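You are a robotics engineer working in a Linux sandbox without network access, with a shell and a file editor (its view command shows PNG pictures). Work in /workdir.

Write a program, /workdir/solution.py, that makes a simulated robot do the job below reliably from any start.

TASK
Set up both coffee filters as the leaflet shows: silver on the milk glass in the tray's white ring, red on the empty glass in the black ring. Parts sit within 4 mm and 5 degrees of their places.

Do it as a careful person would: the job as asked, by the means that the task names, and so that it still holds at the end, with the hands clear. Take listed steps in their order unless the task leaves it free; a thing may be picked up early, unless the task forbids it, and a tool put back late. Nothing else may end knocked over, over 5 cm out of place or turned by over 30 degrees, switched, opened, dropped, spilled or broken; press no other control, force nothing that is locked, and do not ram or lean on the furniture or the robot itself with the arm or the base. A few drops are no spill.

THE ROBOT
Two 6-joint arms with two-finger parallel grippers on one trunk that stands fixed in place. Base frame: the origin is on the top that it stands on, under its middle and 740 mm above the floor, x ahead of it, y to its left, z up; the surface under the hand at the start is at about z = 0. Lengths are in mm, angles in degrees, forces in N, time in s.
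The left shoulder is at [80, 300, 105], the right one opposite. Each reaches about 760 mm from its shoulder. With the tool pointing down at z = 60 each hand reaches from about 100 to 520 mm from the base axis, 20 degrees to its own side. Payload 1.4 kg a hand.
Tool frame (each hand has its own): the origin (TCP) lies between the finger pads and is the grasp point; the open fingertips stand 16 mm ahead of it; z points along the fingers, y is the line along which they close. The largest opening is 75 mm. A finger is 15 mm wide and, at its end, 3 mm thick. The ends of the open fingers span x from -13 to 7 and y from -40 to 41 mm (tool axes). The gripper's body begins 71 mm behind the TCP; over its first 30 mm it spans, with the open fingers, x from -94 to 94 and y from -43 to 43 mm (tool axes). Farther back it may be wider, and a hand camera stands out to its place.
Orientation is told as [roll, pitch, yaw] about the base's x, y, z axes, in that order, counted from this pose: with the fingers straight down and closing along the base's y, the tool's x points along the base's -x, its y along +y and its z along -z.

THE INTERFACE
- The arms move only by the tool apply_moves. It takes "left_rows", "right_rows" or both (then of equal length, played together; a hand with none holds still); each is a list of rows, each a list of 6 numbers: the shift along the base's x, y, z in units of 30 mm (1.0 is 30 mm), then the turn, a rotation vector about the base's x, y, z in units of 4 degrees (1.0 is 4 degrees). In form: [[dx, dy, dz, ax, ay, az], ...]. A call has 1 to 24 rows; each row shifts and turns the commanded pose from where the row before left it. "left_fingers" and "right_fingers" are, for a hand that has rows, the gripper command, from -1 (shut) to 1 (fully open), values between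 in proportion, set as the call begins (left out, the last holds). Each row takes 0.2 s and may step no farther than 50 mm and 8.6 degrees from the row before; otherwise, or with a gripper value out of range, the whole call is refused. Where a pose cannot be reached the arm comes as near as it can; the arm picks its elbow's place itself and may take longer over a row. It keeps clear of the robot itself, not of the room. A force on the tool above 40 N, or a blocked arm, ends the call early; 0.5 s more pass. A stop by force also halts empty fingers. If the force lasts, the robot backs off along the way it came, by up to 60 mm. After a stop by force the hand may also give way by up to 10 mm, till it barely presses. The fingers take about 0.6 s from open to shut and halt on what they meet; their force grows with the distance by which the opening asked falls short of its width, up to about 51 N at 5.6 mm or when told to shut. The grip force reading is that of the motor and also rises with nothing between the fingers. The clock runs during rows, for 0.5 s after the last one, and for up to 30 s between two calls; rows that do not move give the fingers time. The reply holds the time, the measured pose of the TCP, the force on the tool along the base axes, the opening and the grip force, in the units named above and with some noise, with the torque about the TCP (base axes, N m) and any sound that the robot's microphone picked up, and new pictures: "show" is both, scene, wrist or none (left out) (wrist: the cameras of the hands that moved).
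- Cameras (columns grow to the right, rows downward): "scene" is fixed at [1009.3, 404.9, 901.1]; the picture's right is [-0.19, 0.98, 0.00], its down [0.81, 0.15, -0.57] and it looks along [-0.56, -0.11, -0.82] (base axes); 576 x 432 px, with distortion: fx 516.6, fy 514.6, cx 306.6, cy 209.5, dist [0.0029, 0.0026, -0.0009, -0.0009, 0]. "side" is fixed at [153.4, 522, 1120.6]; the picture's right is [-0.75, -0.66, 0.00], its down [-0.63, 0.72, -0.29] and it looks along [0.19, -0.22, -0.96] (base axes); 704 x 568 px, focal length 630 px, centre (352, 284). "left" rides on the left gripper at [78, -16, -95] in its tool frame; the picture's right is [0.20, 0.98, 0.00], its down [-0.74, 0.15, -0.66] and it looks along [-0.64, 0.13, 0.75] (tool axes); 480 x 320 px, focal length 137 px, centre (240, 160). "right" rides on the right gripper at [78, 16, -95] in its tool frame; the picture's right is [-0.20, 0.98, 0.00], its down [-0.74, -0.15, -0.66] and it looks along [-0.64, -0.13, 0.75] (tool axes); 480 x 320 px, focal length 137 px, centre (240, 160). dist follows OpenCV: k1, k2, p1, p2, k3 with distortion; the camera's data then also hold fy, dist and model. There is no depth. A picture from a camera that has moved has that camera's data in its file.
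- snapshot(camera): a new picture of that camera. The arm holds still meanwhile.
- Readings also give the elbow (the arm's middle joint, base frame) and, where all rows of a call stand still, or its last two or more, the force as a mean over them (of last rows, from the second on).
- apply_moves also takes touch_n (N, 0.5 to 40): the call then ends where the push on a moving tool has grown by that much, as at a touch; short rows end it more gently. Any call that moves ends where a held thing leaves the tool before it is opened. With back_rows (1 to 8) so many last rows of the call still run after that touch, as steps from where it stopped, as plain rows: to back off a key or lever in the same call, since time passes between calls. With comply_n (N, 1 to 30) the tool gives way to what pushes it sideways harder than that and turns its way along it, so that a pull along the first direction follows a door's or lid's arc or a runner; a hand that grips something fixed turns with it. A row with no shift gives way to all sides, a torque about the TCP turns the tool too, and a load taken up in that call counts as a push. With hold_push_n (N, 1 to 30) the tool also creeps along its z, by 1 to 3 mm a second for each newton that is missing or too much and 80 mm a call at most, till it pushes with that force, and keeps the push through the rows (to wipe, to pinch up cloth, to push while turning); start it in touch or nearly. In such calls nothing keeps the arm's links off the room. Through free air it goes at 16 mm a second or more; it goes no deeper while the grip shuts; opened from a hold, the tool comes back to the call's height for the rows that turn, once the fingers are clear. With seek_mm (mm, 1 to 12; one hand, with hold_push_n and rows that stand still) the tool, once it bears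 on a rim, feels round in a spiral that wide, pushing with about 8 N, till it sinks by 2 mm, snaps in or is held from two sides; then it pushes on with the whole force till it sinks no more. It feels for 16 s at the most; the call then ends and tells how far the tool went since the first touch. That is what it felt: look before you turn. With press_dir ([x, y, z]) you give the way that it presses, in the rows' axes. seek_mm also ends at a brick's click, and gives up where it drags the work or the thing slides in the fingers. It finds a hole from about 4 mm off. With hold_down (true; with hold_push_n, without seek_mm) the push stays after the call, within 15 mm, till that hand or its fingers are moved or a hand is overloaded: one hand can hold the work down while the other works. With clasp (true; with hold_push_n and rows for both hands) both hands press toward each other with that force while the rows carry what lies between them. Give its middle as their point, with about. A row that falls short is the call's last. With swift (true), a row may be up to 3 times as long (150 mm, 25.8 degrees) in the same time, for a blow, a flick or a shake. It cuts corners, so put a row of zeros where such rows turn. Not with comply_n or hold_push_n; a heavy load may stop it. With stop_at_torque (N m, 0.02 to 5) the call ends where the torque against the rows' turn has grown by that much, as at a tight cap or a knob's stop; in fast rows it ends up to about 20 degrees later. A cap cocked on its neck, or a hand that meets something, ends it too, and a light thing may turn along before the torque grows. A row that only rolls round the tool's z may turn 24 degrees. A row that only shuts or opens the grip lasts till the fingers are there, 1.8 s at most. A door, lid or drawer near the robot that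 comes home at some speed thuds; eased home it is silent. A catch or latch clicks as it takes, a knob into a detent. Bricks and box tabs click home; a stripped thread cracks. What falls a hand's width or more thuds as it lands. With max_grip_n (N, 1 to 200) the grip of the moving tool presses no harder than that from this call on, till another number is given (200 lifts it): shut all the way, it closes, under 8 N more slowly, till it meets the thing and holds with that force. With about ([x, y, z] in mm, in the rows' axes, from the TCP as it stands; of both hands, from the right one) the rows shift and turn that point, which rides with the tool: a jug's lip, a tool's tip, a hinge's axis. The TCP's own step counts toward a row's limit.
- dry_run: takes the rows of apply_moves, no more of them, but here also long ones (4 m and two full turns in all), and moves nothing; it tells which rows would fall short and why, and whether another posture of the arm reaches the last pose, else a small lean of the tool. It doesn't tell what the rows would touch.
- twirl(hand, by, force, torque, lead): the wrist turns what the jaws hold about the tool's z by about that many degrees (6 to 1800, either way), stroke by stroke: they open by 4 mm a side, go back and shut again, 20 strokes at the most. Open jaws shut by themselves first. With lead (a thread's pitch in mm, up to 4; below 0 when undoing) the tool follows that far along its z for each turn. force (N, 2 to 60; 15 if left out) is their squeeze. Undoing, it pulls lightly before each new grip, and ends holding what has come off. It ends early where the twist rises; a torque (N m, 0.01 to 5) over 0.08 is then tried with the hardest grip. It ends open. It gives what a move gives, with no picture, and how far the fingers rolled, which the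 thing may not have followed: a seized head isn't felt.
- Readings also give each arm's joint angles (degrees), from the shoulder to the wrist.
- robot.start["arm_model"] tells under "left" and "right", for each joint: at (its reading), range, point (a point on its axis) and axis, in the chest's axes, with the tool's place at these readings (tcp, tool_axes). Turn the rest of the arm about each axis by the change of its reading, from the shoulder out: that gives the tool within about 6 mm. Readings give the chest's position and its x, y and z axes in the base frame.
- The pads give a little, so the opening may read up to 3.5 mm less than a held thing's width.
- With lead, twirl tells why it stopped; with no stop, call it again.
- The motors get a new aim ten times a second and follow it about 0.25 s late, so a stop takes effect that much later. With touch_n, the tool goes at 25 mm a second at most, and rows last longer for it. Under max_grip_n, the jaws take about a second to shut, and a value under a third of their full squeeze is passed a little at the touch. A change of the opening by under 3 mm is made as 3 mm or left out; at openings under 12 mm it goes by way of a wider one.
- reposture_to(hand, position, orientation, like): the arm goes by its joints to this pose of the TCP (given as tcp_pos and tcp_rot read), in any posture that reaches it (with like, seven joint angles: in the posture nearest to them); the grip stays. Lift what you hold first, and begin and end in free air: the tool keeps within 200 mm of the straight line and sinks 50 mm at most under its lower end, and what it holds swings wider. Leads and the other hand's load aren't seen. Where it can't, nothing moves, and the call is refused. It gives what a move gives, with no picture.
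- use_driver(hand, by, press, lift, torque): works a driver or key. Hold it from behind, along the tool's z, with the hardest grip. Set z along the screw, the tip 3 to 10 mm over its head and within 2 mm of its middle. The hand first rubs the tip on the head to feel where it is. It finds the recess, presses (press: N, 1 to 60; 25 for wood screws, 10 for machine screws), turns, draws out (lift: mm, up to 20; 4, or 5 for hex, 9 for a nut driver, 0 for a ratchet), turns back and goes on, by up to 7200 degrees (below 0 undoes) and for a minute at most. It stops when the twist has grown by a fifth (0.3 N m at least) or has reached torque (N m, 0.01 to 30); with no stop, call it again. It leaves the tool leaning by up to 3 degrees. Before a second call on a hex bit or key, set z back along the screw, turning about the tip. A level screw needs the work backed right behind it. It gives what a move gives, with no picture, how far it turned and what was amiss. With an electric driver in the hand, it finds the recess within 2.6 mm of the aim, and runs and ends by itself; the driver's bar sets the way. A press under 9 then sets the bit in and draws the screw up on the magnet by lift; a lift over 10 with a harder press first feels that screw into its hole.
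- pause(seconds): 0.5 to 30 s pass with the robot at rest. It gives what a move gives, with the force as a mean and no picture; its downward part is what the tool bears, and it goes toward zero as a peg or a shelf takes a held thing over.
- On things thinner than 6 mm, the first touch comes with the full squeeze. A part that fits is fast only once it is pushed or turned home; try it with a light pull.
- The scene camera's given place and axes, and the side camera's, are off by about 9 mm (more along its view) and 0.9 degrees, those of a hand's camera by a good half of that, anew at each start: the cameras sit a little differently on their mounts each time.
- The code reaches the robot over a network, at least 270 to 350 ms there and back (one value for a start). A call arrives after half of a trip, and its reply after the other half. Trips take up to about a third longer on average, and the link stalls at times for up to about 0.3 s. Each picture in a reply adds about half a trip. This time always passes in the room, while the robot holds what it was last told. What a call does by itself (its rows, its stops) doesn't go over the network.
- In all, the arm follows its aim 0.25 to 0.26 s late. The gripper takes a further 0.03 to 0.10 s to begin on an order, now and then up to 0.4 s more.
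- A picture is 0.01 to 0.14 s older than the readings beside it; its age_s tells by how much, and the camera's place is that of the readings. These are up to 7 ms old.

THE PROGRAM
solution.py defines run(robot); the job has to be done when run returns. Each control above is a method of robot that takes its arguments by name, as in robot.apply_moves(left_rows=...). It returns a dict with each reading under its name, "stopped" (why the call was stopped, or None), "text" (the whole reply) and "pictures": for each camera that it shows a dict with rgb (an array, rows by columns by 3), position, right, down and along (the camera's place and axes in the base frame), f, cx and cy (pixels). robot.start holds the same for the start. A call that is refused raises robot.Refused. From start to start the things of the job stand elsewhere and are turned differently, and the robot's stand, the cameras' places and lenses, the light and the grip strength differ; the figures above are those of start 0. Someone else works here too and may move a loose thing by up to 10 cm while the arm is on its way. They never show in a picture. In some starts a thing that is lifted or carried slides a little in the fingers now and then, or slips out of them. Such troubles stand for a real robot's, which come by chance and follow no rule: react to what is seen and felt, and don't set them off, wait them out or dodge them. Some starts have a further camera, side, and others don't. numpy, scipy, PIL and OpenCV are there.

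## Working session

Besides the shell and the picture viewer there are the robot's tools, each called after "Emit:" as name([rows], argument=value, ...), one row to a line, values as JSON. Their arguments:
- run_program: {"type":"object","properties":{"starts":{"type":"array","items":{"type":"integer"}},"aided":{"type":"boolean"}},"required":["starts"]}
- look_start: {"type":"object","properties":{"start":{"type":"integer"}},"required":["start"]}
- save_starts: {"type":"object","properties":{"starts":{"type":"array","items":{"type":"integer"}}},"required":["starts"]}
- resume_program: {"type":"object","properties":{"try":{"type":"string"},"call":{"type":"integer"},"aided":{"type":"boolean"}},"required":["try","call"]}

Start 0 reads:
time_s: 0.0
left_tcp_pos: [397.2, 293.7, 119.7]
left_tcp_rot: [-0.7, 0.2, 0.2]
left_contact_force: [-0.1, -0.8, 0.2]
left_wrist_torque: [-0.03, 0.0, 0.04]
left_width: 74.9
left_finger_force: 0.0
left_joint angles: [0.6, 24.7, 0.0, 75.7, 79.8, 89.3, 0.9]
left_elbow: [190.0, 298.8, 345.0]
right_tcp_pos: [305.8, -294.1, 126.6]
right_tcp_rot: [0.7, 0.2, -0.1]
right_contact_force: [0.8, -0.6, 0.0]
right_wrist_torque: [0.01, -0.02, 0.03]
right_width: 74.9
right_finger_force: 0.1
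right_joint angles: [0.7, 4.0, 0.0, 100.2, 76.1, 89.3, 0.8]
right_elbow: [98.1, -299.0, 367.9]
chest position: [0.1, 0.1, 105.2]
chest axes: [[1.0, 0.0, 0.0], [0.0, 1.0, 0.0], [0.0, 0.0, 1.0]]
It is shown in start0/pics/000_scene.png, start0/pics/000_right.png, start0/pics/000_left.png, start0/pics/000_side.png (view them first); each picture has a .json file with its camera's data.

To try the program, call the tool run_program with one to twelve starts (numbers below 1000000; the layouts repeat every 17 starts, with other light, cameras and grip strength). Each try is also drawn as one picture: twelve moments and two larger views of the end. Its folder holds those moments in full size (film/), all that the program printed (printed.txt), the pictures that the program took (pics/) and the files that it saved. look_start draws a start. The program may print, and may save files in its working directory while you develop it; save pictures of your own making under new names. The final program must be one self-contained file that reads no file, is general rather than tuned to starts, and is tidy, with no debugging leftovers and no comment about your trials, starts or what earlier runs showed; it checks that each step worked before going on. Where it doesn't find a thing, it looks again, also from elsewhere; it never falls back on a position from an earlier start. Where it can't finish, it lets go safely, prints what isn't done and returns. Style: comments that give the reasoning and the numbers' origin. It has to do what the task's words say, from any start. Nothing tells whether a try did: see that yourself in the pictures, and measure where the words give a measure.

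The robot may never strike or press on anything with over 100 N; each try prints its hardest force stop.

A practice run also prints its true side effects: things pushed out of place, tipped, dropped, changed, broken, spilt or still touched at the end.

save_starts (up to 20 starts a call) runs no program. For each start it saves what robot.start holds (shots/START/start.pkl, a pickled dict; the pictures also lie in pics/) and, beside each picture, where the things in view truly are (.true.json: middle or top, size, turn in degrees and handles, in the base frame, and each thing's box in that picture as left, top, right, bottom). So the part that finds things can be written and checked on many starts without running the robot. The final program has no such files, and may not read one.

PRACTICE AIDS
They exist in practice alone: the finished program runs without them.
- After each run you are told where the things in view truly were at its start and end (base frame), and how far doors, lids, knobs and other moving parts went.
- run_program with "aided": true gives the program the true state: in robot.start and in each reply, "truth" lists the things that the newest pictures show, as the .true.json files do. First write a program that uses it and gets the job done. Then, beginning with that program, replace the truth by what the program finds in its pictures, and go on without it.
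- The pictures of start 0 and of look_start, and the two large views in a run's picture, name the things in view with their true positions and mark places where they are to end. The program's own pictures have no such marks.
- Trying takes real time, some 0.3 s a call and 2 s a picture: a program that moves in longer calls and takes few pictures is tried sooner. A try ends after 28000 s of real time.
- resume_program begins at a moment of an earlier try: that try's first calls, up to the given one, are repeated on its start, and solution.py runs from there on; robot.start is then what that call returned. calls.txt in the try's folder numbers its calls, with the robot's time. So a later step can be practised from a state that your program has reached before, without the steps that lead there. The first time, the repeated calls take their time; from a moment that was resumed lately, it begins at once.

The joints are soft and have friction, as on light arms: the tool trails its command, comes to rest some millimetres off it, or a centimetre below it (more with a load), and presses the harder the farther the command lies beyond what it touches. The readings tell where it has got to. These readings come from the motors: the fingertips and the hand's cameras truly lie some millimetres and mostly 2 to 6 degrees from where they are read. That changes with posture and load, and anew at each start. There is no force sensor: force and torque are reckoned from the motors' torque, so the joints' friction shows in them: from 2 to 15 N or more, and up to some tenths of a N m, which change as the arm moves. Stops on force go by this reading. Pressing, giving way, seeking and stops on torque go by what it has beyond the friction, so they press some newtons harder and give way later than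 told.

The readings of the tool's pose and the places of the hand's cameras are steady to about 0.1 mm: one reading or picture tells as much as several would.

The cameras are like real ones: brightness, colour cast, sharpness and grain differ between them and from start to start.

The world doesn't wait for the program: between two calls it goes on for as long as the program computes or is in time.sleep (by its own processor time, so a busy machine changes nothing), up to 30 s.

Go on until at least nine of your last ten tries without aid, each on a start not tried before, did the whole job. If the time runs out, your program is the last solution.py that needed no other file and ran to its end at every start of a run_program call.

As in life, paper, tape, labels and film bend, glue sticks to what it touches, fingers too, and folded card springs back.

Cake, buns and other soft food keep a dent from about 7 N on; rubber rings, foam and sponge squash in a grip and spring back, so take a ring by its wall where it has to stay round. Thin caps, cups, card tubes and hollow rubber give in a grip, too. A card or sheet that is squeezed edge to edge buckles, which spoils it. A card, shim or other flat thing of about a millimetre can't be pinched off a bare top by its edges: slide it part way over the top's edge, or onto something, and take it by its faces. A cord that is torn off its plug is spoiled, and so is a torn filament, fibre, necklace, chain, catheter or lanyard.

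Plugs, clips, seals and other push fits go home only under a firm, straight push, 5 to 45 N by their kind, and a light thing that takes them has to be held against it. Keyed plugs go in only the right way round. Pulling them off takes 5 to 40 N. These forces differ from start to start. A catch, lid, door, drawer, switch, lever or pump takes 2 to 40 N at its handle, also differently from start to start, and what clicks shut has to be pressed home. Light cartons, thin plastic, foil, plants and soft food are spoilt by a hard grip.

```bash
cd /workdir; ls -laR . | head -60; nproc; free -g; python3 -c "import numpy, scipy, cv2, PIL; print(numpy.__version__, scipy.__version__, cv2.__version__, PIL.__version__)"; python3 --version
```

```text
.:
total 16
drwxr-xr-x  4 agent agent 4096 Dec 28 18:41 .
drwxr-xr-x 22 root  root  4096 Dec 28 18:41 ..
drwxr-xr-x  2 agent agent 4096 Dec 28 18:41 pics
drwxr-xr-x  3 agent agent 4096 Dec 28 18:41 start0

./pics:
total 8
drwxr-xr-x 2 agent agent 4096 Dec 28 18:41 .
drwxr-xr-x 4 agent agent 4096 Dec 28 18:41 ..

./start0:
total 12
drwxr-xr-x 3 agent agent 4096 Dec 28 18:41 .
drwxr-xr-x 4 agent agent 4096 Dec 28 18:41 ..
drwxr-xr-x 2 agent agent 4096 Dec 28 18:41 pics

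./start0/pics:
total 1460
drwxr-xr-x 2 agent agent   4096 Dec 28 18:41 .
drwxr-xr-x 3 agent agent   4096 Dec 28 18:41 ..
-rw-r--r-- 1 agent agent    190 Jan  1  1970 000_left.json
-rw-r--r-- 1 agent agent 249695 Jan  1  1970 000_left.png
-rw-r--r-- 1 agent agent    196 Jan  1  1970 000_right.json
-rw-r--r-- 1 agent agent 227620 Jan  1  1970 000_right.png
-rw-r--r-- 1 agent agent    273 Jan  1  1970 000_scene.json
-rw-r--r-- 1 agent agent 378008 Jan  1  1970 000_scene.png
-rw-r--r-- 1 agent agent    197 Jan  1  1970 000_side.json
-rw-r--r-- 1 agent agent 610302 Jan  1  1970 000_side.png
2
               total        used        free      shared  buff/cache   available
Mem:               3           0           3           0           0           3
Swap:              0           0           0
2.3.5 1.16.1 4.12.0 12.3.0
Python 3.13.15
```

View /workdir/start0/pics/000_scene.png

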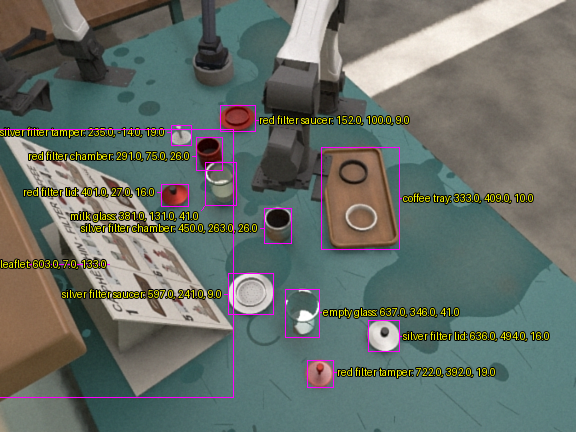

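View /workdir/start0/pics/000_side.png

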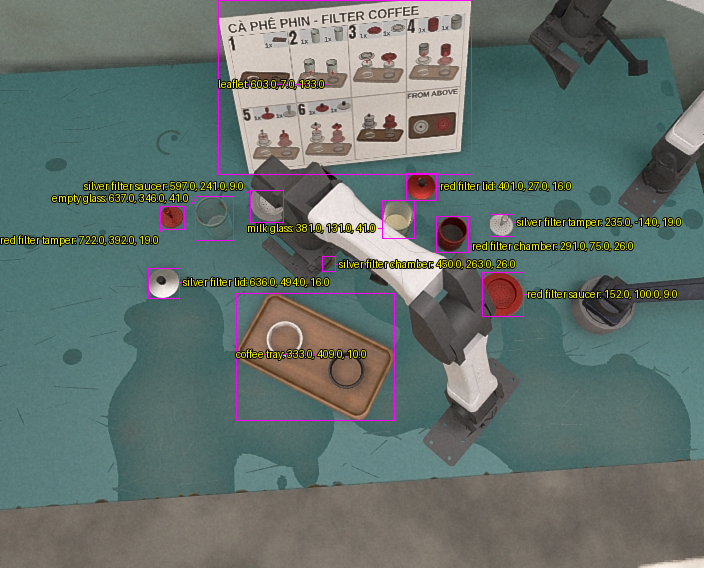

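View /workdir/start0/pics/000_left.png

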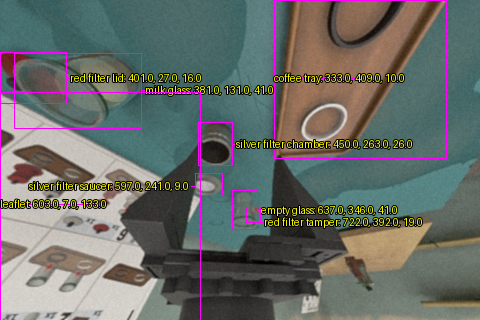

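View /workdir/start0/pics/000_right.png

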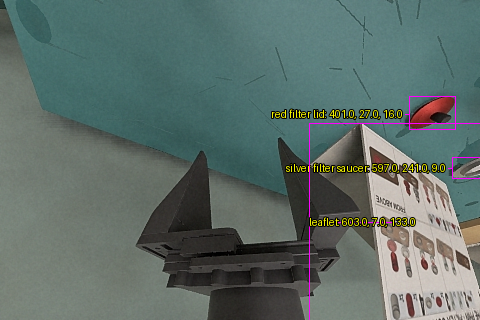

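Emit:
save_starts(starts=[0,1,2,3,4,5,6,7,8,9,10,11,12,13,14,15,16])

```text
shots/0: start.pkl, pics/000_scene.true.json, pics/000_right.true.json, pics/000_left.true.json, pics/000_side.true.json
shots/1: start.pkl, pics/000_scene.true.json, pics/000_right.true.json, pics/000_left.true.json, pics/000_side.true.json
shots/2: start.pkl, pics/000_scene.true.json, pics/000_right.true.json, pics/000_left.true.json, pics/000_side.true.json
shots/3: start.pkl, pics/000_scene.true.json, pics/000_right.true.json, pics/000_left.true.json, pics/000_side.true.json
shots/4: start.pkl, pics/000_scene.true.json, pics/000_right.true.json, pics/000_left.true.json, pics/000_side.true.json
shots/5: start.pkl, pics/000_scene.true.json, pics/000_right.true.json, pics/000_left.true.json, pics/000_side.true.json
shots/6: start.pkl, pics/000_scene.true.json, pics/000_right.true.json, pics/000_left.true.json, pics/000_side.true.json
shots/7: start.pkl, pics/000_scene.true.json, pics/000_right.true.json, pics/000_left.true.json, pics/000_side.true.json
shots/8: start.pkl, pics/000_scene.true.json, pics/000_right.true.json, pics/000_left.true.json, pics/000_side.true.json
shots/9: start.pkl, pics/000_scene.true.json, pics/000_right.true.json, pics/000_left.true.json, pics/000_side.true.json
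shots/10: start.pkl, pics/000_scene.true.json, pics/000_right.true.json, pics/000_left.true.json, pics/000_side.true.json
shots/11: start.pkl, pics/000_scene.true.json, pics/000_right.true.json, pics/000_left.true.json, pics/000_side.true.json
shots/12: start.pkl, pics/000_scene.true.json, pics/000_right.true.json, pics/000_left.true.json, pics/000_side.true.json
shots/13: start.pkl, pics/000_scene.true.json, pics/000_right.true.json, pics/000_left.true.json, pics/000_side.true.json
shots/14: start.pkl, pics/000_scene.true.json, pics/000_right.true.json, pics/000_left.true.json, pics/000_side.true.json
shots/15: start.pkl, pics/000_scene.true.json, pics/000_right.true.json, pics/000_left.true.json, pics/000_side.true.json
shots/16: start.pkl, pics/000_scene.true.json, pics/000_right.true.json, pics/000_left.true.json, pics/000_side.true.json
```

```bash
cd /workdir; for f in start0/pics/*.json; do echo $f; cat $f; echo; done
```

```text
start0/pics/000_left.json
{"position": [319.6, 278.6, 215.3], "right": [-0.2071, 0.9783, -0.012], "down": [0.74, 0.1647, 0.6522], "along": [0.64, 0.1262, -0.758], "f": 137.2, "cx": 240.0, "cy": 160.0, "age_s": 0.018}
start0/pics/000_right.json
{"position": [228.3, -278.6, 222.9], "right": [0.2038, 0.979, 0.0099], "down": [0.7409, -0.1609, 0.6521], "along": [0.6399, -0.1255, -0.7581], "f": 137.2, "cx": 240.0, "cy": 160.0, "age_s": 0.035}
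start0/pics/000_scene.json
{"position": [1009.3, 404.9, 901.1], "right": [-0.1872, 0.9823, 0.0], "down": [0.8071, 0.1538, -0.5701], "along": [-0.56, -0.1067, -0.8216], "f": 516.6, "cx": 306.6, "cy": 209.5, "fy": 514.6, "dist": [0.0029, 0.0026, -0.0009, -0.0009, 0], "model": "radial", "age_s": 0.043}
start0/pics/000_side.json
{"position": [153.4, 522.0, 1120.6], "right": [-0.7502, -0.6612, 0.0], "down": [-0.6325, 0.7177, -0.2912], "along": [0.1925, -0.2184, -0.9567], "f": 630.1, "cx": 352.0, "cy": 284.0, "age_s": 0.034}
```

```bash
cd /workdir; ls shots/0 shots/0/pics; cat shots/0/pics/000_scene.true.json; echo; python3 -c "
import pickle
d=pickle.load(open('shots/0/start.pkl','rb'))
for k,v in d.items():
    if k=='pictures':
        for c,p in v.items(): print(c,{a:(b if a!='rgb' else b.shape) for a,b in p.items()})
    else: print(k,':',v)
"
```

```text
shots/0:
pics
start.pkl

shots/0/pics:
000_left.json
000_left.png
000_left.true.json
000_right.json
000_right.png
000_right.true.json
000_scene.json
000_scene.png
000_scene.true.json
000_side.json
000_side.png
000_side.true.json
{"time_s": 0.0, "things": [{"name": "coffee tray", "centre": [333.0, 409.0, 10.0], "size": [260.0, 140.0, 20.0], "yaw": -166.0, "tilt": 0, "foot_top_z": [0.0, 20.0], "box": [321, 147, 399, 249]}, {"name": "milk glass", "centre": [381.0, 131.0, 41.0], "size": [58.0, 58.0, 82.0], "yaw": -18.0, "tilt": 0, "foot_top_z": [0.0, 82.0], "box": [205, 162, 236, 205]}, {"name": "silver filter saucer", "centre": [597.0, 241.0, 9.0], "size": [84.0, 84.0, 18.0], "yaw": 48.0, "tilt": 0, "foot_top_z": [0.0, 18.0], "box": [228, 273, 273, 314]}, {"name": "silver filter chamber", "centre": [450.0, 263.0, 26.0], "size": [52.0, 52.0, 52.0], "yaw": 176.0, "tilt": 0, "foot_top_z": [0.0, 52.0], "box": [264, 208, 291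, 243]}, {"name": "silver filter tamper", "centre": [235.0, -14.0, 19.0], "size": [46.0, 46.0, 38.0], "yaw": -128.0, "tilt": 0, "foot_top_z": [0.0, 38.0], "box": [171, 125, 191, 145]}, {"name": "silver filter lid", "centre": [636.0, 494.0, 16.0], "size": [57.0, 57.0, 31.0], "yaw": 109.0, "tilt": 0, "foot_top_z": [0.0, 31.0], "box": [368, 320, 399, 351]}, {"name": "empty glass", "centre": [637.0, 346.0, 41.0], "size": [58.0, 58.0, 82.0], "yaw": 51.0, "tilt": 0, "foot_top_z": [0.0, 82.0], "box": [285, 289, 319, 337]}, {"name": "red filter saucer", "centre": [152.0, 100.0, 9.0], "size": [84.0, 84.0, 18.0], "yaw": -60.0, "tilt": 0, "foot_top_z": [0.0, 18.0], "box": [220, 105, 255, 131]}, {"name": "red filter chamber", "centre": [291.0, 75.0, 26.0], "size": [52.0, 52.0, 52.0], "yaw": 126.0, "tilt": 0, "foot_top_z": [0.0, 52.0], "box": [196, 137, 222, 170]}, {"name": "red filter tamper", "centre": [722.0, 392.0, 19.0], "size": [46.0, 46.0, 38.0], "yaw": 172.0, "tilt": 0, "foot_top_z": [0.0, 38.0], "box": [307, 360, 333, 387]}, {"name": "red filter lid", "centre": [401.0, 27.0, 16.0], "size": [57.0, 57.0, 31.0], "yaw": -125.0, "tilt": 0, "foot_top_z": [0.0, 31.0], "box": [161, 184, 188, 206]}, {"name": "leaflet", "centre": [603.0, 7.0, 133.0], "size": [420.0, 193.0, 265.0], "yaw": -132.0, "tilt": 0, "foot_top_z": [0.0, 265.0], "box": [-1, 129, 233, 397]}]}
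stopped : None
text : time_s: 0.0
left_tcp_pos: [397.2, 293.7, 119.7]
left_tcp_rot: [-0.7, 0.2, 0.2]
left_contact_force: [-0.1, -0.8, 0.2]
left_wrist_torque: [-0.03, 0.0, 0.04]
left_width: 74.9
left_finger_force: 0.0
left_joint angles: [0.6, 24.7, 0.0, 75.7, 79.8, 89.3, 0.9]
left_elbow: [190.0, 298.8, 345.0]
right_tcp_pos: [305.8, -294.1, 126.6]
right_tcp_rot: [0.7, 0.2, -0.1]
right_contact_force: [0.8, -0.6, 0.0]
right_wrist_torque: [0.01, -0.02, 0.03]
right_width: 74.9
right_finger_force: 0.1
right_joint angles: [0.7, 4.0, 0.0, 100.2, 76.1, 89.3, 0.8]
right_elbow: [98.1, -299.0, 367.9]
chest position: [0.1, 0.1, 105.2]
chest axes: [[1.0, 0.0, 0.0], [0.0, 1.0, 0.0], [0.0, 0.0, 1.0]]
time_s : 0.0
left_tcp_pos : [397.2, 293.7, 119.7]
left_tcp_rot : [-0.7, 0.2, 0.2]
left_contact_force : [-0.1, -0.8, 0.2]
left_wrist_torque : [-0.03, 0.0, 0.04]
left_width : 74.9
left_finger_force : 0.0
left_joint angles : [0.6, 24.7, 0.0, 75.7, 79.8, 89.3, 0.9]
left_elbow : [190.0, 298.8, 345.0]
right_tcp_pos : [305.8, -294.1, 126.6]
right_tcp_rot : [0.7, 0.2, -0.1]
right_contact_force : [0.8, -0.6, 0.0]
right_wrist_torque : [0.01, -0.02, 0.03]
right_width : 74.9
right_finger_force : 0.1
right_joint angles : [0.7, 4.0, 0.0, 100.2, 76.1, 89.3, 0.8]
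right_elbow : [98.1, -299.0, 367.9]
chest position : [0.1, 0.1, 105.2]
chest axes : [[1.0, 0.0, 0.0], [0.0, 1.0, 0.0], [0.0, 0.0, 1.0]]
scene {'position': array([1009.3,  404.9,  901.1]), 'right': array([-0.1872,  0.9823,  0.    ]), 'down': array([ 0.8071,  0.1538, -0.5701]), 'along': array([-0.56  , -0.1067, -0.8216]), 'f': 516.6, 'cx': 306.6, 'cy': 209.5, 'fy': 514.6, 'dist': array([ 0.0029,  0.0026, -0.0009, -0.0009,  0.    ]), 'model': 'radial', 'age_s': 0.043, 'rgb': (432, 576, 3)}
right {'position': array([ 228.3, -278.6,  222.9]), 'right': array([0.2038, 0.979 , 0.0099]), 'down': array([ 0.7409, -0.1609,  0.6521]), 'along': array([ 0.6399, -0.1255, -0.7581]), 'f': 137.2, 'cx': 240.0, 'cy': 160.0, 'age_s': 0.035, 'rgb': (320, 480, 3)}
left {'position': array([319.6, 278.6, 215.3]), 'right': array([-0.2071,  0.9783, -0.012 ]), 'down': array([0.74  , 0.1647, 0.6522]), 'along': array([ 0.64  ,  0.1262, -0.758 ]), 'f': 137.2, 'cx': 240.0, 'cy': 160.0, 'age_s': 0.018, 'rgb': (320, 480, 3)}
side {'position': array([ 153.4,  522. , 1120.6]), 'right': array([-0.7502, -0.6612,  0.    ]), 'down': array([-0.6325,  0.7177, -0.2912]), 'along': array([ 0.1925, -0.2184, -0.9567]), 'f': 630.1, 'cx': 352.0, 'cy': 284.0, 'age_s': 0.034, 'rgb': (568, 704, 3)}
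arm_model : {'left': {'at': [0.64, 24.67, 0.01, 75.66, 79.85, 89.31, 0.86], 'range': [[-148.0, 173.0], [-88.0, 118.0], [0.0, 0.0], [2.0, 175.0], [-88.0, 88.0], [2.0, 178.0], [-118.0, 118.0]], 'point': [[60.0, 300.0, -40.9], [80.0, 299.8, 0.0], [80.0, 299.8, 0.0], [190.2, 298.5, 239.9], [442.0, 295.7, 255.0], [481.2, 295.3, 180.9], [441.6, 295.3, 145.7]], 'axis': [[0.0, 0.0, -1.0], [0.0112, 0.9999, 0.0], [0.0, 0.0, 0.0], [0.0112, 0.9999, 0.0], [0.0112, 0.9999, 0.0], [0.9999, -0.0112, -0.0032], [0.0033, 0.0121, 0.9999]], 'slides': [False, False, False, False, False, False, False], 'tcp': [397.2, 293.6, 14.9], 'tool_axes': [[-1.0, -0.0037, 0.0034], [-0.0038, 0.9999, -0.0121], [-0.0033, -0.0121, -0.9999]]}, 'right': {'at': [0.74, 3.96, 0.0, 100.19, 76.05, 89.29, 0.81], 'range': [[-148.0, 173.0], [-88.0, 118.0], [0.0, 0.0], [2.0, 175.0], [-88.0, 88.0], [2.0, 178.0], [-118.0, 118.0]], 'point': [[60.0, -300.0, -40.9], [80.0, -299.7, 0.0], [80.0, -299.7, 0.0], [98.2, -299.5, 263.4], [350.4, -296.2, 261.7], [389.7, -295.8, 187.6], [350.0, -295.8, 152.4]], 'axis': [[0.0, 0.0, 1.0], [-0.0129, 0.9999, 0.0], [0.0, 0.0, 0.0], [-0.0129, 0.9999, 0.0], [-0.0129, 0.9999, 0.0], [-0.9999, -0.0129, 0.0035], [-0.0036, 0.0123, -0.9999]], 'slides': [False, False, False, False, False, False, False], 'tcp': [305.6, -294.2, 21.6], 'tool_axes': [[-1.0, 0.0013, 0.0037], [0.0014, 0.9999, 0.0123], [-0.0036, 0.0123, -0.9999]]}}
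```

```bash
cd /workdir; mkdir -p tmp; cat > tmp/ov.py <<'E'
import pickle, json, glob, numpy as np, cv2
for s in range(17):
    d=pickle.load(open(f'shots/{s}/start.pkl','rb'))
    T={}
    for f in glob.glob(f'shots/{s}/pics/*.true.json'):
        for t in json.load(open(f))['things']: T[t['name']]=t
    print('---',s,list(d['pictures']), d['left_tcp_pos'], d['right_tcp_pos'], d['pictures']['scene']['position'], d['chest position'])
    for n,t in sorted(T.items()): print('   ',n,t['centre'],t['size'],t['yaw'],t['tilt'],t['foot_top_z'])
E
python3 tmp/ov.py
```

```text
--- 0 ['scene', 'right', 'left', 'side'] [397.2, 293.7, 119.7] [305.8, -294.1, 126.6] [1009.3  404.9  901.1] [0.1, 0.1, 105.2]
    coffee tray [333.0, 409.0, 10.0] [260.0, 140.0, 20.0] -166.0 0 [0.0, 20.0]
    empty glass [637.0, 346.0, 41.0] [58.0, 58.0, 82.0] 51.0 0 [0.0, 82.0]
    leaflet [603.0, 7.0, 133.0] [420.0, 193.0, 265.0] -132.0 0 [0.0, 265.0]
    milk glass [381.0, 131.0, 41.0] [58.0, 58.0, 82.0] -18.0 0 [0.0, 82.0]
    red filter chamber [291.0, 75.0, 26.0] [52.0, 52.0, 52.0] 126.0 0 [0.0, 52.0]
    red filter lid [401.0, 27.0, 16.0] [57.0, 57.0, 31.0] -125.0 0 [0.0, 31.0]
    red filter saucer [152.0, 100.0, 9.0] [84.0, 84.0, 18.0] -60.0 0 [0.0, 18.0]
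    red filter tamper [722.0, 392.0, 19.0] [46.0, 46.0, 38.0] 172.0 0 [0.0, 38.0]
    silver filter chamber [450.0, 263.0, 26.0] [52.0, 52.0, 52.0] 176.0 0 [0.0, 52.0]
    silver filter lid [636.0, 494.0, 16.0] [57.0, 57.0, 31.0] 109.0 0 [0.0, 31.0]
    silver filter saucer [597.0, 241.0, 9.0] [84.0, 84.0, 18.0] 48.0 0 [0.0, 18.0]
    silver filter tamper [235.0, -14.0, 19.0] [46.0, 46.0, 38.0] -128.0 0 [0.0, 38.0]
--- 1 ['scene', 'right', 'left', 'side'] [397.9, 293.5, 118.5] [306.3, -294.4, 127.6] [-212.   129.2  994.9] [-0.1, -0.1, 105.0]
    coffee tray [371.0, 283.0, 10.0] [260.0, 140.0, 20.0] -142.0 0 [0.0, 20.0]
    empty glass [623.0, 265.0, 41.0] [58.0, 58.0, 82.0] 42.0 0 [0.0, 82.0]
    leaflet [552.0, -86.0, 133.0] [420.0, 193.0, 265.0] -127.0 0 [0.0, 265.0]
    milk glass [366.0, 76.0, 41.0] [58.0, 58.0, 82.0] 72.0 0 [0.0, 82.0]
    red filter chamber [292.0, -83.0, 26.0] [52.0, 52.0, 52.0] 42.0 0 [0.0, 52.0]
    red filter lid [131.0, -47.0, 16.0] [57.0, 57.0, 31.0] -16.0 0 [0.0, 31.0]
    red filter saucer [496.0, 139.0, 9.0] [84.0, 84.0, 18.0] -136.0 0 [0.0, 18.0]
    red filter tamper [806.0, 336.0, 19.0] [46.0, 46.0, 38.0] -79.0 0 [0.0, 38.0]
    silver filter chamber [557.0, 413.0, 26.0] [52.0, 52.0, 52.0] -88.0 0 [0.0, 52.0]
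    silver filter lid [655.0, 495.0, 16.0] [57.0, 57.0, 31.0] 26.0 0 [0.0, 31.0]
    silver filter saucer [480.0, 549.0, 9.0] [84.0, 84.0, 18.0] -109.0 0 [0.0, 18.0]
    silver filter tamper [140.0, 98.0, 19.0] [46.0, 46.0, 38.0] -35.0 0 [0.0, 38.0]
--- 2 ['scene', 'right', 'left', 'side'] [398.0, 294.0, 121.8] [180.3, -530.0, 124.8] [ 630.4 -731.5  879.2] [-0.0, -0.2, 105.2]
    coffee tray [357.0, -155.0, 10.0] [260.0, 140.0, 20.0] -34.0 0 [0.0, 20.0]
    empty glass [65.0, 78.0, 41.0] [58.0, 58.0, 82.0] -46.0 0 [0.0, 82.0]
    leaflet [682.0, 18.0, 133.0] [420.0, 193.0, 265.0] -47.0 0 [0.0, 265.0]
    milk glass [555.0, -287.0, 41.0] [58.0, 58.0, 82.0] -87.0 0 [0.0, 82.0]
    red filter chamber [641.0, -420.0, 26.0] [52.0, 52.0, 52.0] 131.0 0 [0.0, 52.0]
    red filter lid [503.0, -517.0, 16.0] [57.0, 57.0, 31.0] -40.0 0 [0.0, 31.0]
    red filter saucer [403.0, -420.0, 9.0] [84.0, 84.0, 18.0] -171.0 0 [0.0, 18.0]
    red filter tamper [220.0, 50.0, 19.0] [46.0, 46.0, 38.0] 77.0 0 [0.0, 38.0]
    silver filter chamber [418.0, 39.0, 26.0] [52.0, 52.0, 52.0] 21.0 0 [0.0, 52.0]
    silver filter lid [135.0, -152.0, 16.0] [57.0, 57.0, 31.0] 78.0 0 [0.0, 31.0]
    silver filter saucer [334.0, 124.0, 9.0] [84.0, 84.0, 18.0] -110.0 0 [0.0, 18.0]
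    silver filter tamper [805.0, -272.0, 19.0] [46.0, 46.0, 38.0] 167.0 0 [0.0, 38.0]
--- 3 ['scene', 'right', 'left', 'side'] [396.6, 294.3, 116.8] [158.3, -538.5, 124.2] [-693.   999.9 1010.4] [-0.1, -0.1, 104.7]
    coffee tray [322.0, -267.0, 10.0] [260.0, 140.0, 20.0] 146.0 0 [0.0, 20.0]
    empty glass [133.0, 41.0, 41.0] [58.0, 58.0, 82.0] -13.0 0 [0.0, 82.0]
    milk glass [125.0, -496.0, 41.0] [58.0, 58.0, 82.0] 87.0 0 [0.0, 82.0]
    red filter chamber [377.0, -465.0, 26.0] [52.0, 52.0, 52.0] 18.0 0 [0.0, 52.0]
    red filter lid [233.0, -704.0, 16.0] [57.0, 57.0, 31.0] -153.0 0 [0.0, 31.0]
    red filter saucer [263.0, -512.0, 9.0] [84.0, 84.0, 18.0] -103.0 0 [0.0, 18.0]
    red filter tamper [187.0, -52.0, 19.0] [46.0, 46.0, 38.0] -58.0 0 [0.0, 38.0]
    silver filter chamber [310.0, -33.0, 26.0] [52.0, 52.0, 52.0] 74.0 0 [0.0, 52.0]
    silver filter lid [315.0, 134.0, 16.0] [57.0, 57.0, 31.0] 10.0 0 [0.0, 31.0]
    silver filter saucer [568.0, 124.0, 9.0] [84.0, 84.0, 18.0] 9.0 0 [0.0, 18.0]
    silver filter tamper [526.0, -578.0, 19.0] [46.0, 46.0, 38.0] 48.0 0 [0.0, 38.0]
--- 4 ['scene', 'right', 'left', 'side'] [305.8, 294.6, 128.1] [158.3, -538.7, 124.9] [  548.  -1018.8   872. ] [0.0, -0.1, 105.0]
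    coffee tray [318.0, -281.0, 10.0] [260.0, 140.0, 20.0] -160.0 0 [0.0, 20.0]
    empty glass [233.0, -110.0, 41.0] [58.0, 58.0, 82.0] -60.0 0 [0.0, 82.0]
    leaflet [564.0, 37.0, 133.0] [420.0, 193.0, 265.0] -51.0 0 [0.0, 265.0]
    milk glass [730.0, -606.0, 41.0] [58.0, 58.0, 82.0] 129.0 0 [0.0, 82.0]
    red filter chamber [586.0, -452.0, 26.0] [52.0, 52.0, 52.0] 10.0 0 [0.0, 52.0]
    red filter lid [773.0, -368.0, 16.0] [57.0, 57.0, 31.0] 16.0 0 [0.0, 31.0]
    red filter saucer [478.0, -576.0, 9.0] [84.0, 84.0, 18.0] -37.0 0 [0.0, 18.0]
    red filter tamper [302.0, 59.0, 19.0] [46.0, 46.0, 38.0] 100.0 0 [0.0, 38.0]
    silver filter chamber [370.0, -54.0, 26.0] [52.0, 52.0, 52.0] 135.0 0 [0.0, 52.0]
    silver filter lid [46.0, -114.0, 16.0] [57.0, 57.0, 31.0] 98.0 0 [0.0, 31.0]
    silver filter saucer [174.0, 131.0, 9.0] [84.0, 84.0, 18.0] 156.0 0 [0.0, 18.0]
    silver filter tamper [443.0, -431.0, 19.0] [46.0, 46.0, 38.0] 131.0 0 [0.0, 38.0]
--- 5 ['scene', 'right', 'left', 'side'] [398.2, 292.9, 116.9] [398.1, -293.4, 124.5] [-424.8 -312.6  650.7] [0.0, -0.0, 105.1]
    coffee tray [309.0, -215.0, 10.0] [260.0, 140.0, 20.0] -118.0 0 [0.0, 20.0]
    empty glass [145.0, -99.0, 41.0] [58.0, 58.0, 82.0] -177.0 0 [0.0, 82.0]
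    leaflet [584.0, -27.0, 133.0] [420.0, 193.0, 265.0] -35.0 0 [0.0, 265.0]
    milk glass [518.0, -235.0, 41.0] [58.0, 58.0, 82.0] 79.0 0 [0.0, 82.0]
    red filter chamber [760.0, -339.0, 26.0] [52.0, 52.0, 52.0] 178.0 0 [0.0, 52.0]
    red filter lid [630.0, -381.0, 16.0] [57.0, 57.0, 31.0] 104.0 0 [0.0, 31.0]
    red filter saucer [418.0, -547.0, 9.0] [84.0, 84.0, 18.0] -106.0 0 [0.0, 18.0]
    red filter tamper [263.0, 176.0, 19.0] [46.0, 46.0, 38.0] -64.0 0 [0.0, 38.0]
    silver filter chamber [135.0, 27.0, 26.0] [52.0, 52.0, 52.0] 47.0 0 [0.0, 52.0]
    silver filter lid [71.0, 110.0, 16.0] [57.0, 57.0, 31.0] 157.0 0 [0.0, 31.0]
    silver filter saucer [234.0, -6.0, 9.0] [84.0, 84.0, 18.0] -138.0 0 [0.0, 18.0]
    silver filter tamper [445.0, -370.0, 19.0] [46.0, 46.0, 38.0] 150.0 0 [0.0, 38.0]
--- 6 ['scene', 'right', 'left', 'side'] [397.0, 293.7, 117.8] [397.5, -293.4, 124.8] [-523.8  873.3  833.1] [-0.0, 0.2, 105.0]
    coffee tray [256.0, -10.0, 10.0] [260.0, 140.0, 20.0] -94.0 0 [0.0, 20.0]
    empty glass [269.0, 232.0, 41.0] [58.0, 58.0, 82.0] 74.0 0 [0.0, 82.0]
    leaflet [610.0, 101.0, 133.0] [420.0, 193.0, 265.0] -94.0 0 [0.0, 265.0]
    milk glass [509.0, -235.0, 41.0] [58.0, 58.0, 82.0] -12.0 0 [0.0, 82.0]
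    red filter chamber [401.0, -160.0, 26.0] [52.0, 52.0, 52.0] 116.0 0 [0.0, 52.0]
    red filter lid [478.0, -499.0, 16.0] [57.0, 57.0, 31.0] -132.0 0 [0.0, 31.0]
    red filter saucer [231.0, -376.0, 9.0] [84.0, 84.0, 18.0] 93.0 0 [0.0, 18.0]
    red filter tamper [319.0, 361.0, 19.0] [46.0, 46.0, 38.0] 150.0 0 [0.0, 38.0]
    silver filter chamber [226.0, 392.0, 26.0] [52.0, 52.0, 52.0] -111.0 0 [0.0, 52.0]
    silver filter lid [398.0, 145.0, 16.0] [57.0, 57.0, 31.0] -116.0 0 [0.0, 31.0]
    silver filter saucer [108.0, 94.0, 9.0] [84.0, 84.0, 18.0] -14.0 0 [0.0, 18.0]
    silver filter tamper [165.0, -189.0, 19.0] [46.0, 46.0, 38.0] -88.0 0 [0.0, 38.0]
--- 7 ['scene', 'right', 'left', 'side'] [397.9, 293.9, 117.4] [398.1, -294.4, 124.7] [-267.7 1240.2 1368.4] [-0.2, -0.0, 104.9]
    coffee tray [256.0, 165.0, 10.0] [260.0, 140.0, 20.0] -100.0 0 [0.0, 20.0]
    empty glass [416.0, 155.0, 41.0] [58.0, 58.0, 82.0] -77.0 0 [0.0, 82.0]
    leaflet [618.0, 235.0, 133.0] [420.0, 193.0, 265.0] -87.0 0 [0.0, 265.0]
    milk glass [378.0, -67.0, 41.0] [58.0, 58.0, 82.0] -105.0 0 [0.0, 82.0]
    red filter chamber [491.0, -284.0, 26.0] [52.0, 52.0, 52.0] 26.0 0 [0.0, 52.0]
    red filter lid [286.0, -306.0, 16.0] [57.0, 57.0, 31.0] -106.0 0 [0.0, 31.0]
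    red filter saucer [214.0, -83.0, 9.0] [84.0, 84.0, 18.0] -56.0 0 [0.0, 18.0]
    red filter tamper [177.0, 377.0, 19.0] [46.0, 46.0, 38.0] -14.0 0 [0.0, 38.0]
    silver filter chamber [328.0, 426.0, 26.0] [52.0, 52.0, 52.0] 16.0 0 [0.0, 52.0]
    silver filter lid [411.0, 262.0, 16.0] [57.0, 57.0, 31.0] -93.0 0 [0.0, 31.0]
    silver filter saucer [96.0, 491.0, 9.0] [84.0, 84.0, 18.0] 70.0 0 [0.0, 18.0]
    silver filter tamper [195.0, -224.0, 19.0] [46.0, 46.0, 38.0] 96.0 0 [0.0, 38.0]
--- 8 ['scene', 'right', 'left', 'side'] [166.7, 535.0, 120.6] [395.8, -294.3, 127.4] [657.9 885.4 787.6] [0.1, -0.0, 104.9]
    coffee tray [333.0, 257.0, 10.0] [260.0, 140.0, 20.0] -23.0 0 [0.0, 20.0]
    empty glass [697.0, 458.0, 41.0] [58.0, 58.0, 82.0] -123.0 0 [0.0, 82.0]
    leaflet [652.0, -44.0, 133.0] [420.0, 193.0, 265.0] -129.0 0 [0.0, 265.0]
    milk glass [56.0, 145.0, 41.0] [58.0, 58.0, 82.0] 168.0 0 [0.0, 82.0]
    red filter chamber [19.0, -121.0, 26.0] [52.0, 52.0, 52.0] -170.0 0 [0.0, 52.0]
    red filter lid [180.0, -9.0, 16.0] [57.0, 57.0, 31.0] -7.0 0 [0.0, 31.0]
    red filter saucer [421.0, 22.0, 9.0] [84.0, 84.0, 18.0] 101.0 0 [0.0, 18.0]
    red filter tamper [551.0, 159.0, 19.0] [46.0, 46.0, 38.0] 79.0 0 [0.0, 38.0]
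    silver filter chamber [667.0, 224.0, 26.0] [52.0, 52.0, 52.0] 121.0 0 [0.0, 52.0]
    silver filter lid [434.0, 524.0, 16.0] [57.0, 57.0, 31.0] 144.0 0 [0.0, 31.0]
    silver filter saucer [477.0, 385.0, 9.0] [84.0, 84.0, 18.0] -105.0 0 [0.0, 18.0]
    silver filter tamper [257.0, -77.0, 19.0] [46.0, 46.0, 38.0] 129.0 0 [0.0, 38.0]
--- 9 ['scene', 'right', 'left', 'side'] [397.1, 294.0, 118.5] [397.9, -294.3, 125.2] [101.5 482.2 899.1] [-0.1, -0.0, 105.1]
    coffee tray [345.0, -255.0, 10.0] [260.0, 140.0, 20.0] 107.0 0 [0.0, 20.0]
    empty glass [421.0, 294.0, 41.0] [58.0, 58.0, 82.0] 15.0 0 [0.0, 82.0]
    leaflet [645.0, -60.0, 133.0] [420.0, 193.0, 265.0] -91.0 0 [0.0, 265.0]
    milk glass [129.0, -417.0, 41.0] [58.0, 58.0, 82.0] -75.0 0 [0.0, 82.0]
    red filter chamber [274.0, -502.0, 26.0] [52.0, 52.0, 52.0] -168.0 0 [0.0, 52.0]
    red filter lid [397.0, -478.0, 16.0] [57.0, 57.0, 31.0] -37.0 0 [0.0, 31.0]
    red filter saucer [255.0, -631.0, 9.0] [84.0, 84.0, 18.0] -18.0 0 [0.0, 18.0]
    red filter tamper [91.0, 144.0, 19.0] [46.0, 46.0, 38.0] -76.0 0 [0.0, 38.0]
    silver filter chamber [475.0, -4.0, 26.0] [52.0, 52.0, 52.0] 84.0 0 [0.0, 52.0]
    silver filter lid [234.0, 290.0, 16.0] [57.0, 57.0, 31.0] -176.0 0 [0.0, 31.0]
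    silver filter saucer [242.0, -43.0, 9.0] [84.0, 84.0, 18.0] -78.0 0 [0.0, 18.0]
    silver filter tamper [138.0, -105.0, 19.0] [46.0, 46.0, 38.0] -114.0 0 [0.0, 38.0]
--- 10 ['scene', 'right', 'left', 'side'] [388.1, 220.4, 140.2] [158.5, -537.6, 125.0] [  673.8 -1212.   1030.7] [-0.1, -0.1, 104.9]
    coffee tray [375.0, -289.0, 10.0] [260.0, 140.0, 20.0] -127.0 0 [0.0, 20.0]
    empty glass [230.0, -10.0, 41.0] [58.0, 58.0, 82.0] -120.0 0 [0.0, 82.0]
    leaflet [673.0, -76.0, 133.0] [420.0, 193.0, 265.0] -41.0 0 [0.0, 265.0]
    milk glass [580.0, -346.0, 41.0] [58.0, 58.0, 82.0] 141.0 0 [0.0, 82.0]
    red filter chamber [719.0, -400.0, 26.0] [52.0, 52.0, 52.0] 158.0 0 [0.0, 52.0]
    red filter lid [607.0, -533.0, 16.0] [57.0, 57.0, 31.0] 161.0 0 [0.0, 31.0]
    red filter saucer [480.0, -427.0, 9.0] [84.0, 84.0, 18.0] 76.0 0 [0.0, 18.0]
    red filter tamper [326.0, -73.0, 19.0] [46.0, 46.0, 38.0] 140.0 0 [0.0, 38.0]
    silver filter chamber [424.0, -65.0, 26.0] [52.0, 52.0, 52.0] -33.0 0 [0.0, 52.0]
    silver filter lid [271.0, -138.0, 16.0] [57.0, 57.0, 31.0] -42.0 0 [0.0, 31.0]
    silver filter saucer [374.0, 51.0, 9.0] [84.0, 84.0, 18.0] 137.0 0 [0.0, 18.0]
    silver filter tamper [380.0, -519.0, 19.0] [46.0, 46.0, 38.0] 39.0 0 [0.0, 38.0]
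--- 11 ['scene', 'right', 'left', 'side'] [306.2, 293.9, 120.5] [158.8, -538.1, 125.3] [  593.9 -1113.6   704.1] [-0.1, -0.0, 105.0]
    coffee tray [306.0, -284.0, 10.0] [260.0, 140.0, 20.0] -141.0 0 [0.0, 20.0]
    empty glass [190.0, 130.0, 41.0] [58.0, 58.0, 82.0] -162.0 0 [0.0, 82.0]
    leaflet [602.0, 10.0, 133.0] [420.0, 193.0, 265.0] -54.0 0 [0.0, 265.0]
    milk glass [576.0, -226.0, 41.0] [58.0, 58.0, 82.0] 13.0 0 [0.0, 82.0]
    red filter chamber [393.0, -448.0, 26.0] [52.0, 52.0, 52.0] -80.0 0 [0.0, 52.0]
    red filter lid [643.0, -590.0, 16.0] [57.0, 57.0, 31.0] 108.0 0 [0.0, 31.0]
    red filter saucer [565.0, -499.0, 9.0] [84.0, 84.0, 18.0] 166.0 0 [0.0, 18.0]
    red filter tamper [361.0, -13.0, 19.0] [46.0, 46.0, 38.0] -2.0 0 [0.0, 38.0]
    silver filter chamber [278.0, 94.0, 26.0] [52.0, 52.0, 52.0] 27.0 0 [0.0, 52.0]
    silver filter lid [126.0, 14.0, 16.0] [57.0, 57.0, 31.0] -176.0 0 [0.0, 31.0]
    silver filter saucer [160.0, -207.0, 9.0] [84.0, 84.0, 18.0] -30.0 0 [0.0, 18.0]
    silver filter tamper [519.0, -407.0, 19.0] [46.0, 46.0, 38.0] 50.0 0 [0.0, 38.0]
--- 12 ['scene', 'right', 'left', 'side'] [397.1, 293.8, 123.5] [156.5, -533.4, 120.3] [ 641.1  607.7 1137.4] [-0.0, 0.1, 105.1]
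    coffee tray [401.0, -258.0, 10.0] [260.0, 140.0, 20.0] -78.0 0 [0.0, 20.0]
    empty glass [347.0, -58.0, 41.0] [58.0, 58.0, 82.0] 87.0 0 [0.0, 82.0]
    milk glass [441.0, -593.0, 41.0] [58.0, 58.0, 82.0] 146.0 0 [0.0, 82.0]
    red filter chamber [180.0, -556.0, 26.0] [52.0, 52.0, 52.0] 168.0 0 [0.0, 52.0]
    red filter lid [339.0, -565.0, 16.0] [57.0, 57.0, 31.0] -19.0 0 [0.0, 31.0]
    red filter saucer [240.0, -429.0, 9.0] [84.0, 84.0, 18.0] -9.0 0 [0.0, 18.0]
    red filter tamper [496.0, 13.0, 19.0] [46.0, 46.0, 38.0] -1.0 0 [0.0, 38.0]
    silver filter chamber [423.0, 133.0, 26.0] [52.0, 52.0, 52.0] -34.0 0 [0.0, 52.0]
    silver filter lid [197.0, -237.0, 16.0] [57.0, 57.0, 31.0] 94.0 0 [0.0, 31.0]
    silver filter saucer [104.0, -106.0, 9.0] [84.0, 84.0, 18.0] -39.0 0 [0.0, 18.0]
    silver filter tamper [241.0, -688.0, 19.0] [46.0, 46.0, 38.0] -95.0 0 [0.0, 38.0]
--- 13 ['scene', 'right', 'left', 'side'] [396.8, 293.4, 117.4] [398.3, -294.8, 124.8] [ -438.  -1172.8  1407.1] [-0.1, -0.1, 105.0]
    coffee tray [315.0, -126.0, 10.0] [260.0, 140.0, 20.0] -91.0 0 [0.0, 20.0]
    empty glass [85.0, -75.0, 41.0] [58.0, 58.0, 82.0] 89.0 0 [0.0, 82.0]
    leaflet [630.0, -227.0, 133.0] [420.0, 193.0, 265.0] -93.0 0 [0.0, 265.0]
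    milk glass [411.0, -331.0, 41.0] [58.0, 58.0, 82.0] -94.0 0 [0.0, 82.0]
    red filter chamber [349.0, -456.0, 26.0] [52.0, 52.0, 52.0] -140.0 0 [0.0, 52.0]
    red filter lid [185.0, -420.0, 16.0] [57.0, 57.0, 31.0] -32.0 0 [0.0, 31.0]
    red filter saucer [453.0, -238.0, 9.0] [84.0, 84.0, 18.0] -92.0 0 [0.0, 18.0]
    red filter tamper [435.0, -32.0, 19.0] [46.0, 46.0, 38.0] 15.0 0 [0.0, 38.0]
    silver filter chamber [378.0, 371.0, 26.0] [52.0, 52.0, 52.0] 177.0 0 [0.0, 52.0]
    silver filter lid [169.0, 122.0, 16.0] [57.0, 57.0, 31.0] -104.0 0 [0.0, 31.0]
    silver filter saucer [389.0, 124.0, 9.0] [84.0, 84.0, 18.0] 150.0 0 [0.0, 18.0]
    silver filter tamper [225.0, -561.0, 19.0] [46.0, 46.0, 38.0] 150.0 0 [0.0, 38.0]
--- 14 ['scene', 'right', 'left', 'side'] [398.1, 293.8, 125.2] [397.1, -294.1, 125.2] [-350.9  560.7  663.3] [0.1, -0.1, 105.1]
    coffee tray [304.0, 87.0, 10.0] [260.0, 140.0, 20.0] -90.0 0 [0.0, 20.0]
    empty glass [444.0, 214.0, 41.0] [58.0, 58.0, 82.0] -121.0 0 [0.0, 82.0]
    leaflet [628.0, -8.0, 133.0] [420.0, 193.0, 265.0] -83.0 0 [0.0, 265.0]
    milk glass [375.0, -260.0, 41.0] [58.0, 58.0, 82.0] -119.0 0 [0.0, 82.0]
    red filter chamber [159.0, -227.0, 26.0] [52.0, 52.0, 52.0] -73.0 0 [0.0, 52.0]
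    red filter lid [481.0, -317.0, 16.0] [57.0, 57.0, 31.0] 90.0 0 [0.0, 31.0]
    red filter saucer [271.0, -148.0, 9.0] [84.0, 84.0, 18.0] -84.0 0 [0.0, 18.0]
    red filter tamper [210.0, 342.0, 19.0] [46.0, 46.0, 38.0] 177.0 0 [0.0, 38.0]
    silver filter chamber [300.0, 294.0, 26.0] [52.0, 52.0, 52.0] 15.0 0 [0.0, 52.0]
    silver filter lid [133.0, 149.0, 16.0] [57.0, 57.0, 31.0] 105.0 0 [0.0, 31.0]
    silver filter saucer [459.0, 332.0, 9.0] [84.0, 84.0, 18.0] 165.0 0 [0.0, 18.0]
    silver filter tamper [141.0, 50.0, 19.0] [46.0, 46.0, 38.0] 108.0 0 [0.0, 38.0]
--- 15 ['scene', 'right', 'left', 'side'] [298.6, 242.1, 128.8] [158.2, -538.3, 124.9] [  659.8 -1149.5   717.4] [0.0, 0.0, 105.0]
    coffee tray [365.0, -348.0, 10.0] [260.0, 140.0, 20.0] -141.0 0 [0.0, 20.0]
    empty glass [226.0, -178.0, 41.0] [58.0, 58.0, 82.0] -26.0 0 [0.0, 82.0]
    leaflet [487.0, -41.0, 133.0] [420.0, 193.0, 265.0] -44.0 0 [0.0, 265.0]
    milk glass [566.0, -376.0, 41.0] [58.0, 58.0, 82.0] -29.0 0 [0.0, 82.0]
    red filter chamber [258.0, -524.0, 26.0] [52.0, 52.0, 52.0] -131.0 0 [0.0, 52.0]
    red filter lid [647.0, -486.0, 16.0] [57.0, 57.0, 31.0] -65.0 0 [0.0, 31.0]
    red filter saucer [469.0, -476.0, 9.0] [84.0, 84.0, 18.0] -71.0 0 [0.0, 18.0]
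    red filter tamper [165.0, -302.0, 19.0] [46.0, 46.0, 38.0] 79.0 0 [0.0, 38.0]
    silver filter chamber [339.0, -156.0, 26.0] [52.0, 52.0, 52.0] -72.0 0 [0.0, 52.0]
    silver filter lid [132.0, 33.0, 16.0] [57.0, 57.0, 31.0] -129.0 0 [0.0, 31.0]
    silver filter saucer [2.0, -149.0, 9.0] [84.0, 84.0, 18.0] -123.0 0 [0.0, 18.0]
    silver filter tamper [585.0, -624.0, 19.0] [46.0, 46.0, 38.0] 93.0 0 [0.0, 38.0]
--- 16 ['scene', 'right', 'left', 'side'] [397.8, 293.4, 117.3] [398.4, -293.8, 125.1] [-162.9 -419.4  917.8] [0.0, 0.1, 105.0]
    coffee tray [303.0, 142.0, 10.0] [260.0, 140.0, 20.0] -89.0 0 [0.0, 20.0]
    empty glass [369.0, 324.0, 41.0] [58.0, 58.0, 82.0] -14.0 0 [0.0, 82.0]
    leaflet [616.0, 148.0, 133.0] [420.0, 193.0, 265.0] -95.0 0 [0.0, 265.0]
    milk glass [433.0, 131.0, 41.0] [58.0, 58.0, 82.0] 159.0 0 [0.0, 82.0]
    red filter chamber [390.0, -356.0, 26.0] [52.0, 52.0, 52.0] 152.0 0 [0.0, 52.0]
    red filter lid [410.0, -110.0, 16.0] [57.0, 57.0, 31.0] 12.0 0 [0.0, 31.0]
    red filter saucer [136.0, -82.0, 9.0] [84.0, 84.0, 18.0] 93.0 0 [0.0, 18.0]
    red filter tamper [431.0, 461.0, 19.0] [46.0, 46.0, 38.0] 54.0 0 [0.0, 38.0]
    silver filter chamber [418.0, 573.0, 26.0] [52.0, 52.0, 52.0] 24.0 0 [0.0, 52.0]
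    silver filter lid [164.0, 114.0, 16.0] [57.0, 57.0, 31.0] -176.0 0 [0.0, 31.0]
    silver filter saucer [214.0, 334.0, 9.0] [84.0, 84.0, 18.0] 3.0 0 [0.0, 18.0]
    silver filter tamper [255.0, -81.0, 19.0] [46.0, 46.0, 38.0] 136.0 0 [0.0, 38.0]
```

```bash
cd /workdir; cat > tmp/mont.py <<'E'
import pickle, numpy as np, cv2
ims=[]
for s in range(17):
    d=pickle.load(open(f'shots/{s}/start.pkl','rb'))
    im=d['pictures']['scene']['rgb'][:,:,::-1].copy()
    print(s, im.shape)
    im=cv2.resize(im,(576,432))
    cv2.putText(im,str(s),(5,25),0,1,(0,255,255),2)
    ims.append(im)
ims.append(ims[0]*0)
for k in range(3):
    a=ims[6*k:6*k+6]
    cv2.imwrite(f'tmp/m{k}.png',np.vstack([np.hstack(a[:3]),np.hstack(a[3:])]))
d=pickle.load(open(f'shots/0/start.pkl','rb'))
im=d['pictures']['side']['rgb'][:,:,::-1]
cv2.imwrite('tmp/leaf.png',cv2.resize(im[0:180,210:480],None,fx=5,fy=5,interpolation=cv2.INTER_CUBIC))
E
python3 tmp/mont.py
```

```text
0 (432, 576, 3)
1 (432, 576, 3)
2 (432, 576, 3)
3 (432, 576, 3)
4 (432, 576, 3)
5 (432, 576, 3)
6 (432, 576, 3)
7 (432, 576, 3)
8 (432, 576, 3)
9 (432, 576, 3)
10 (432, 576, 3)
11 (432, 576, 3)
12 (432, 576, 3)
13 (432, 576, 3)
14 (432, 576, 3)
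15 (432, 576, 3)
16 (432, 576, 3)
```

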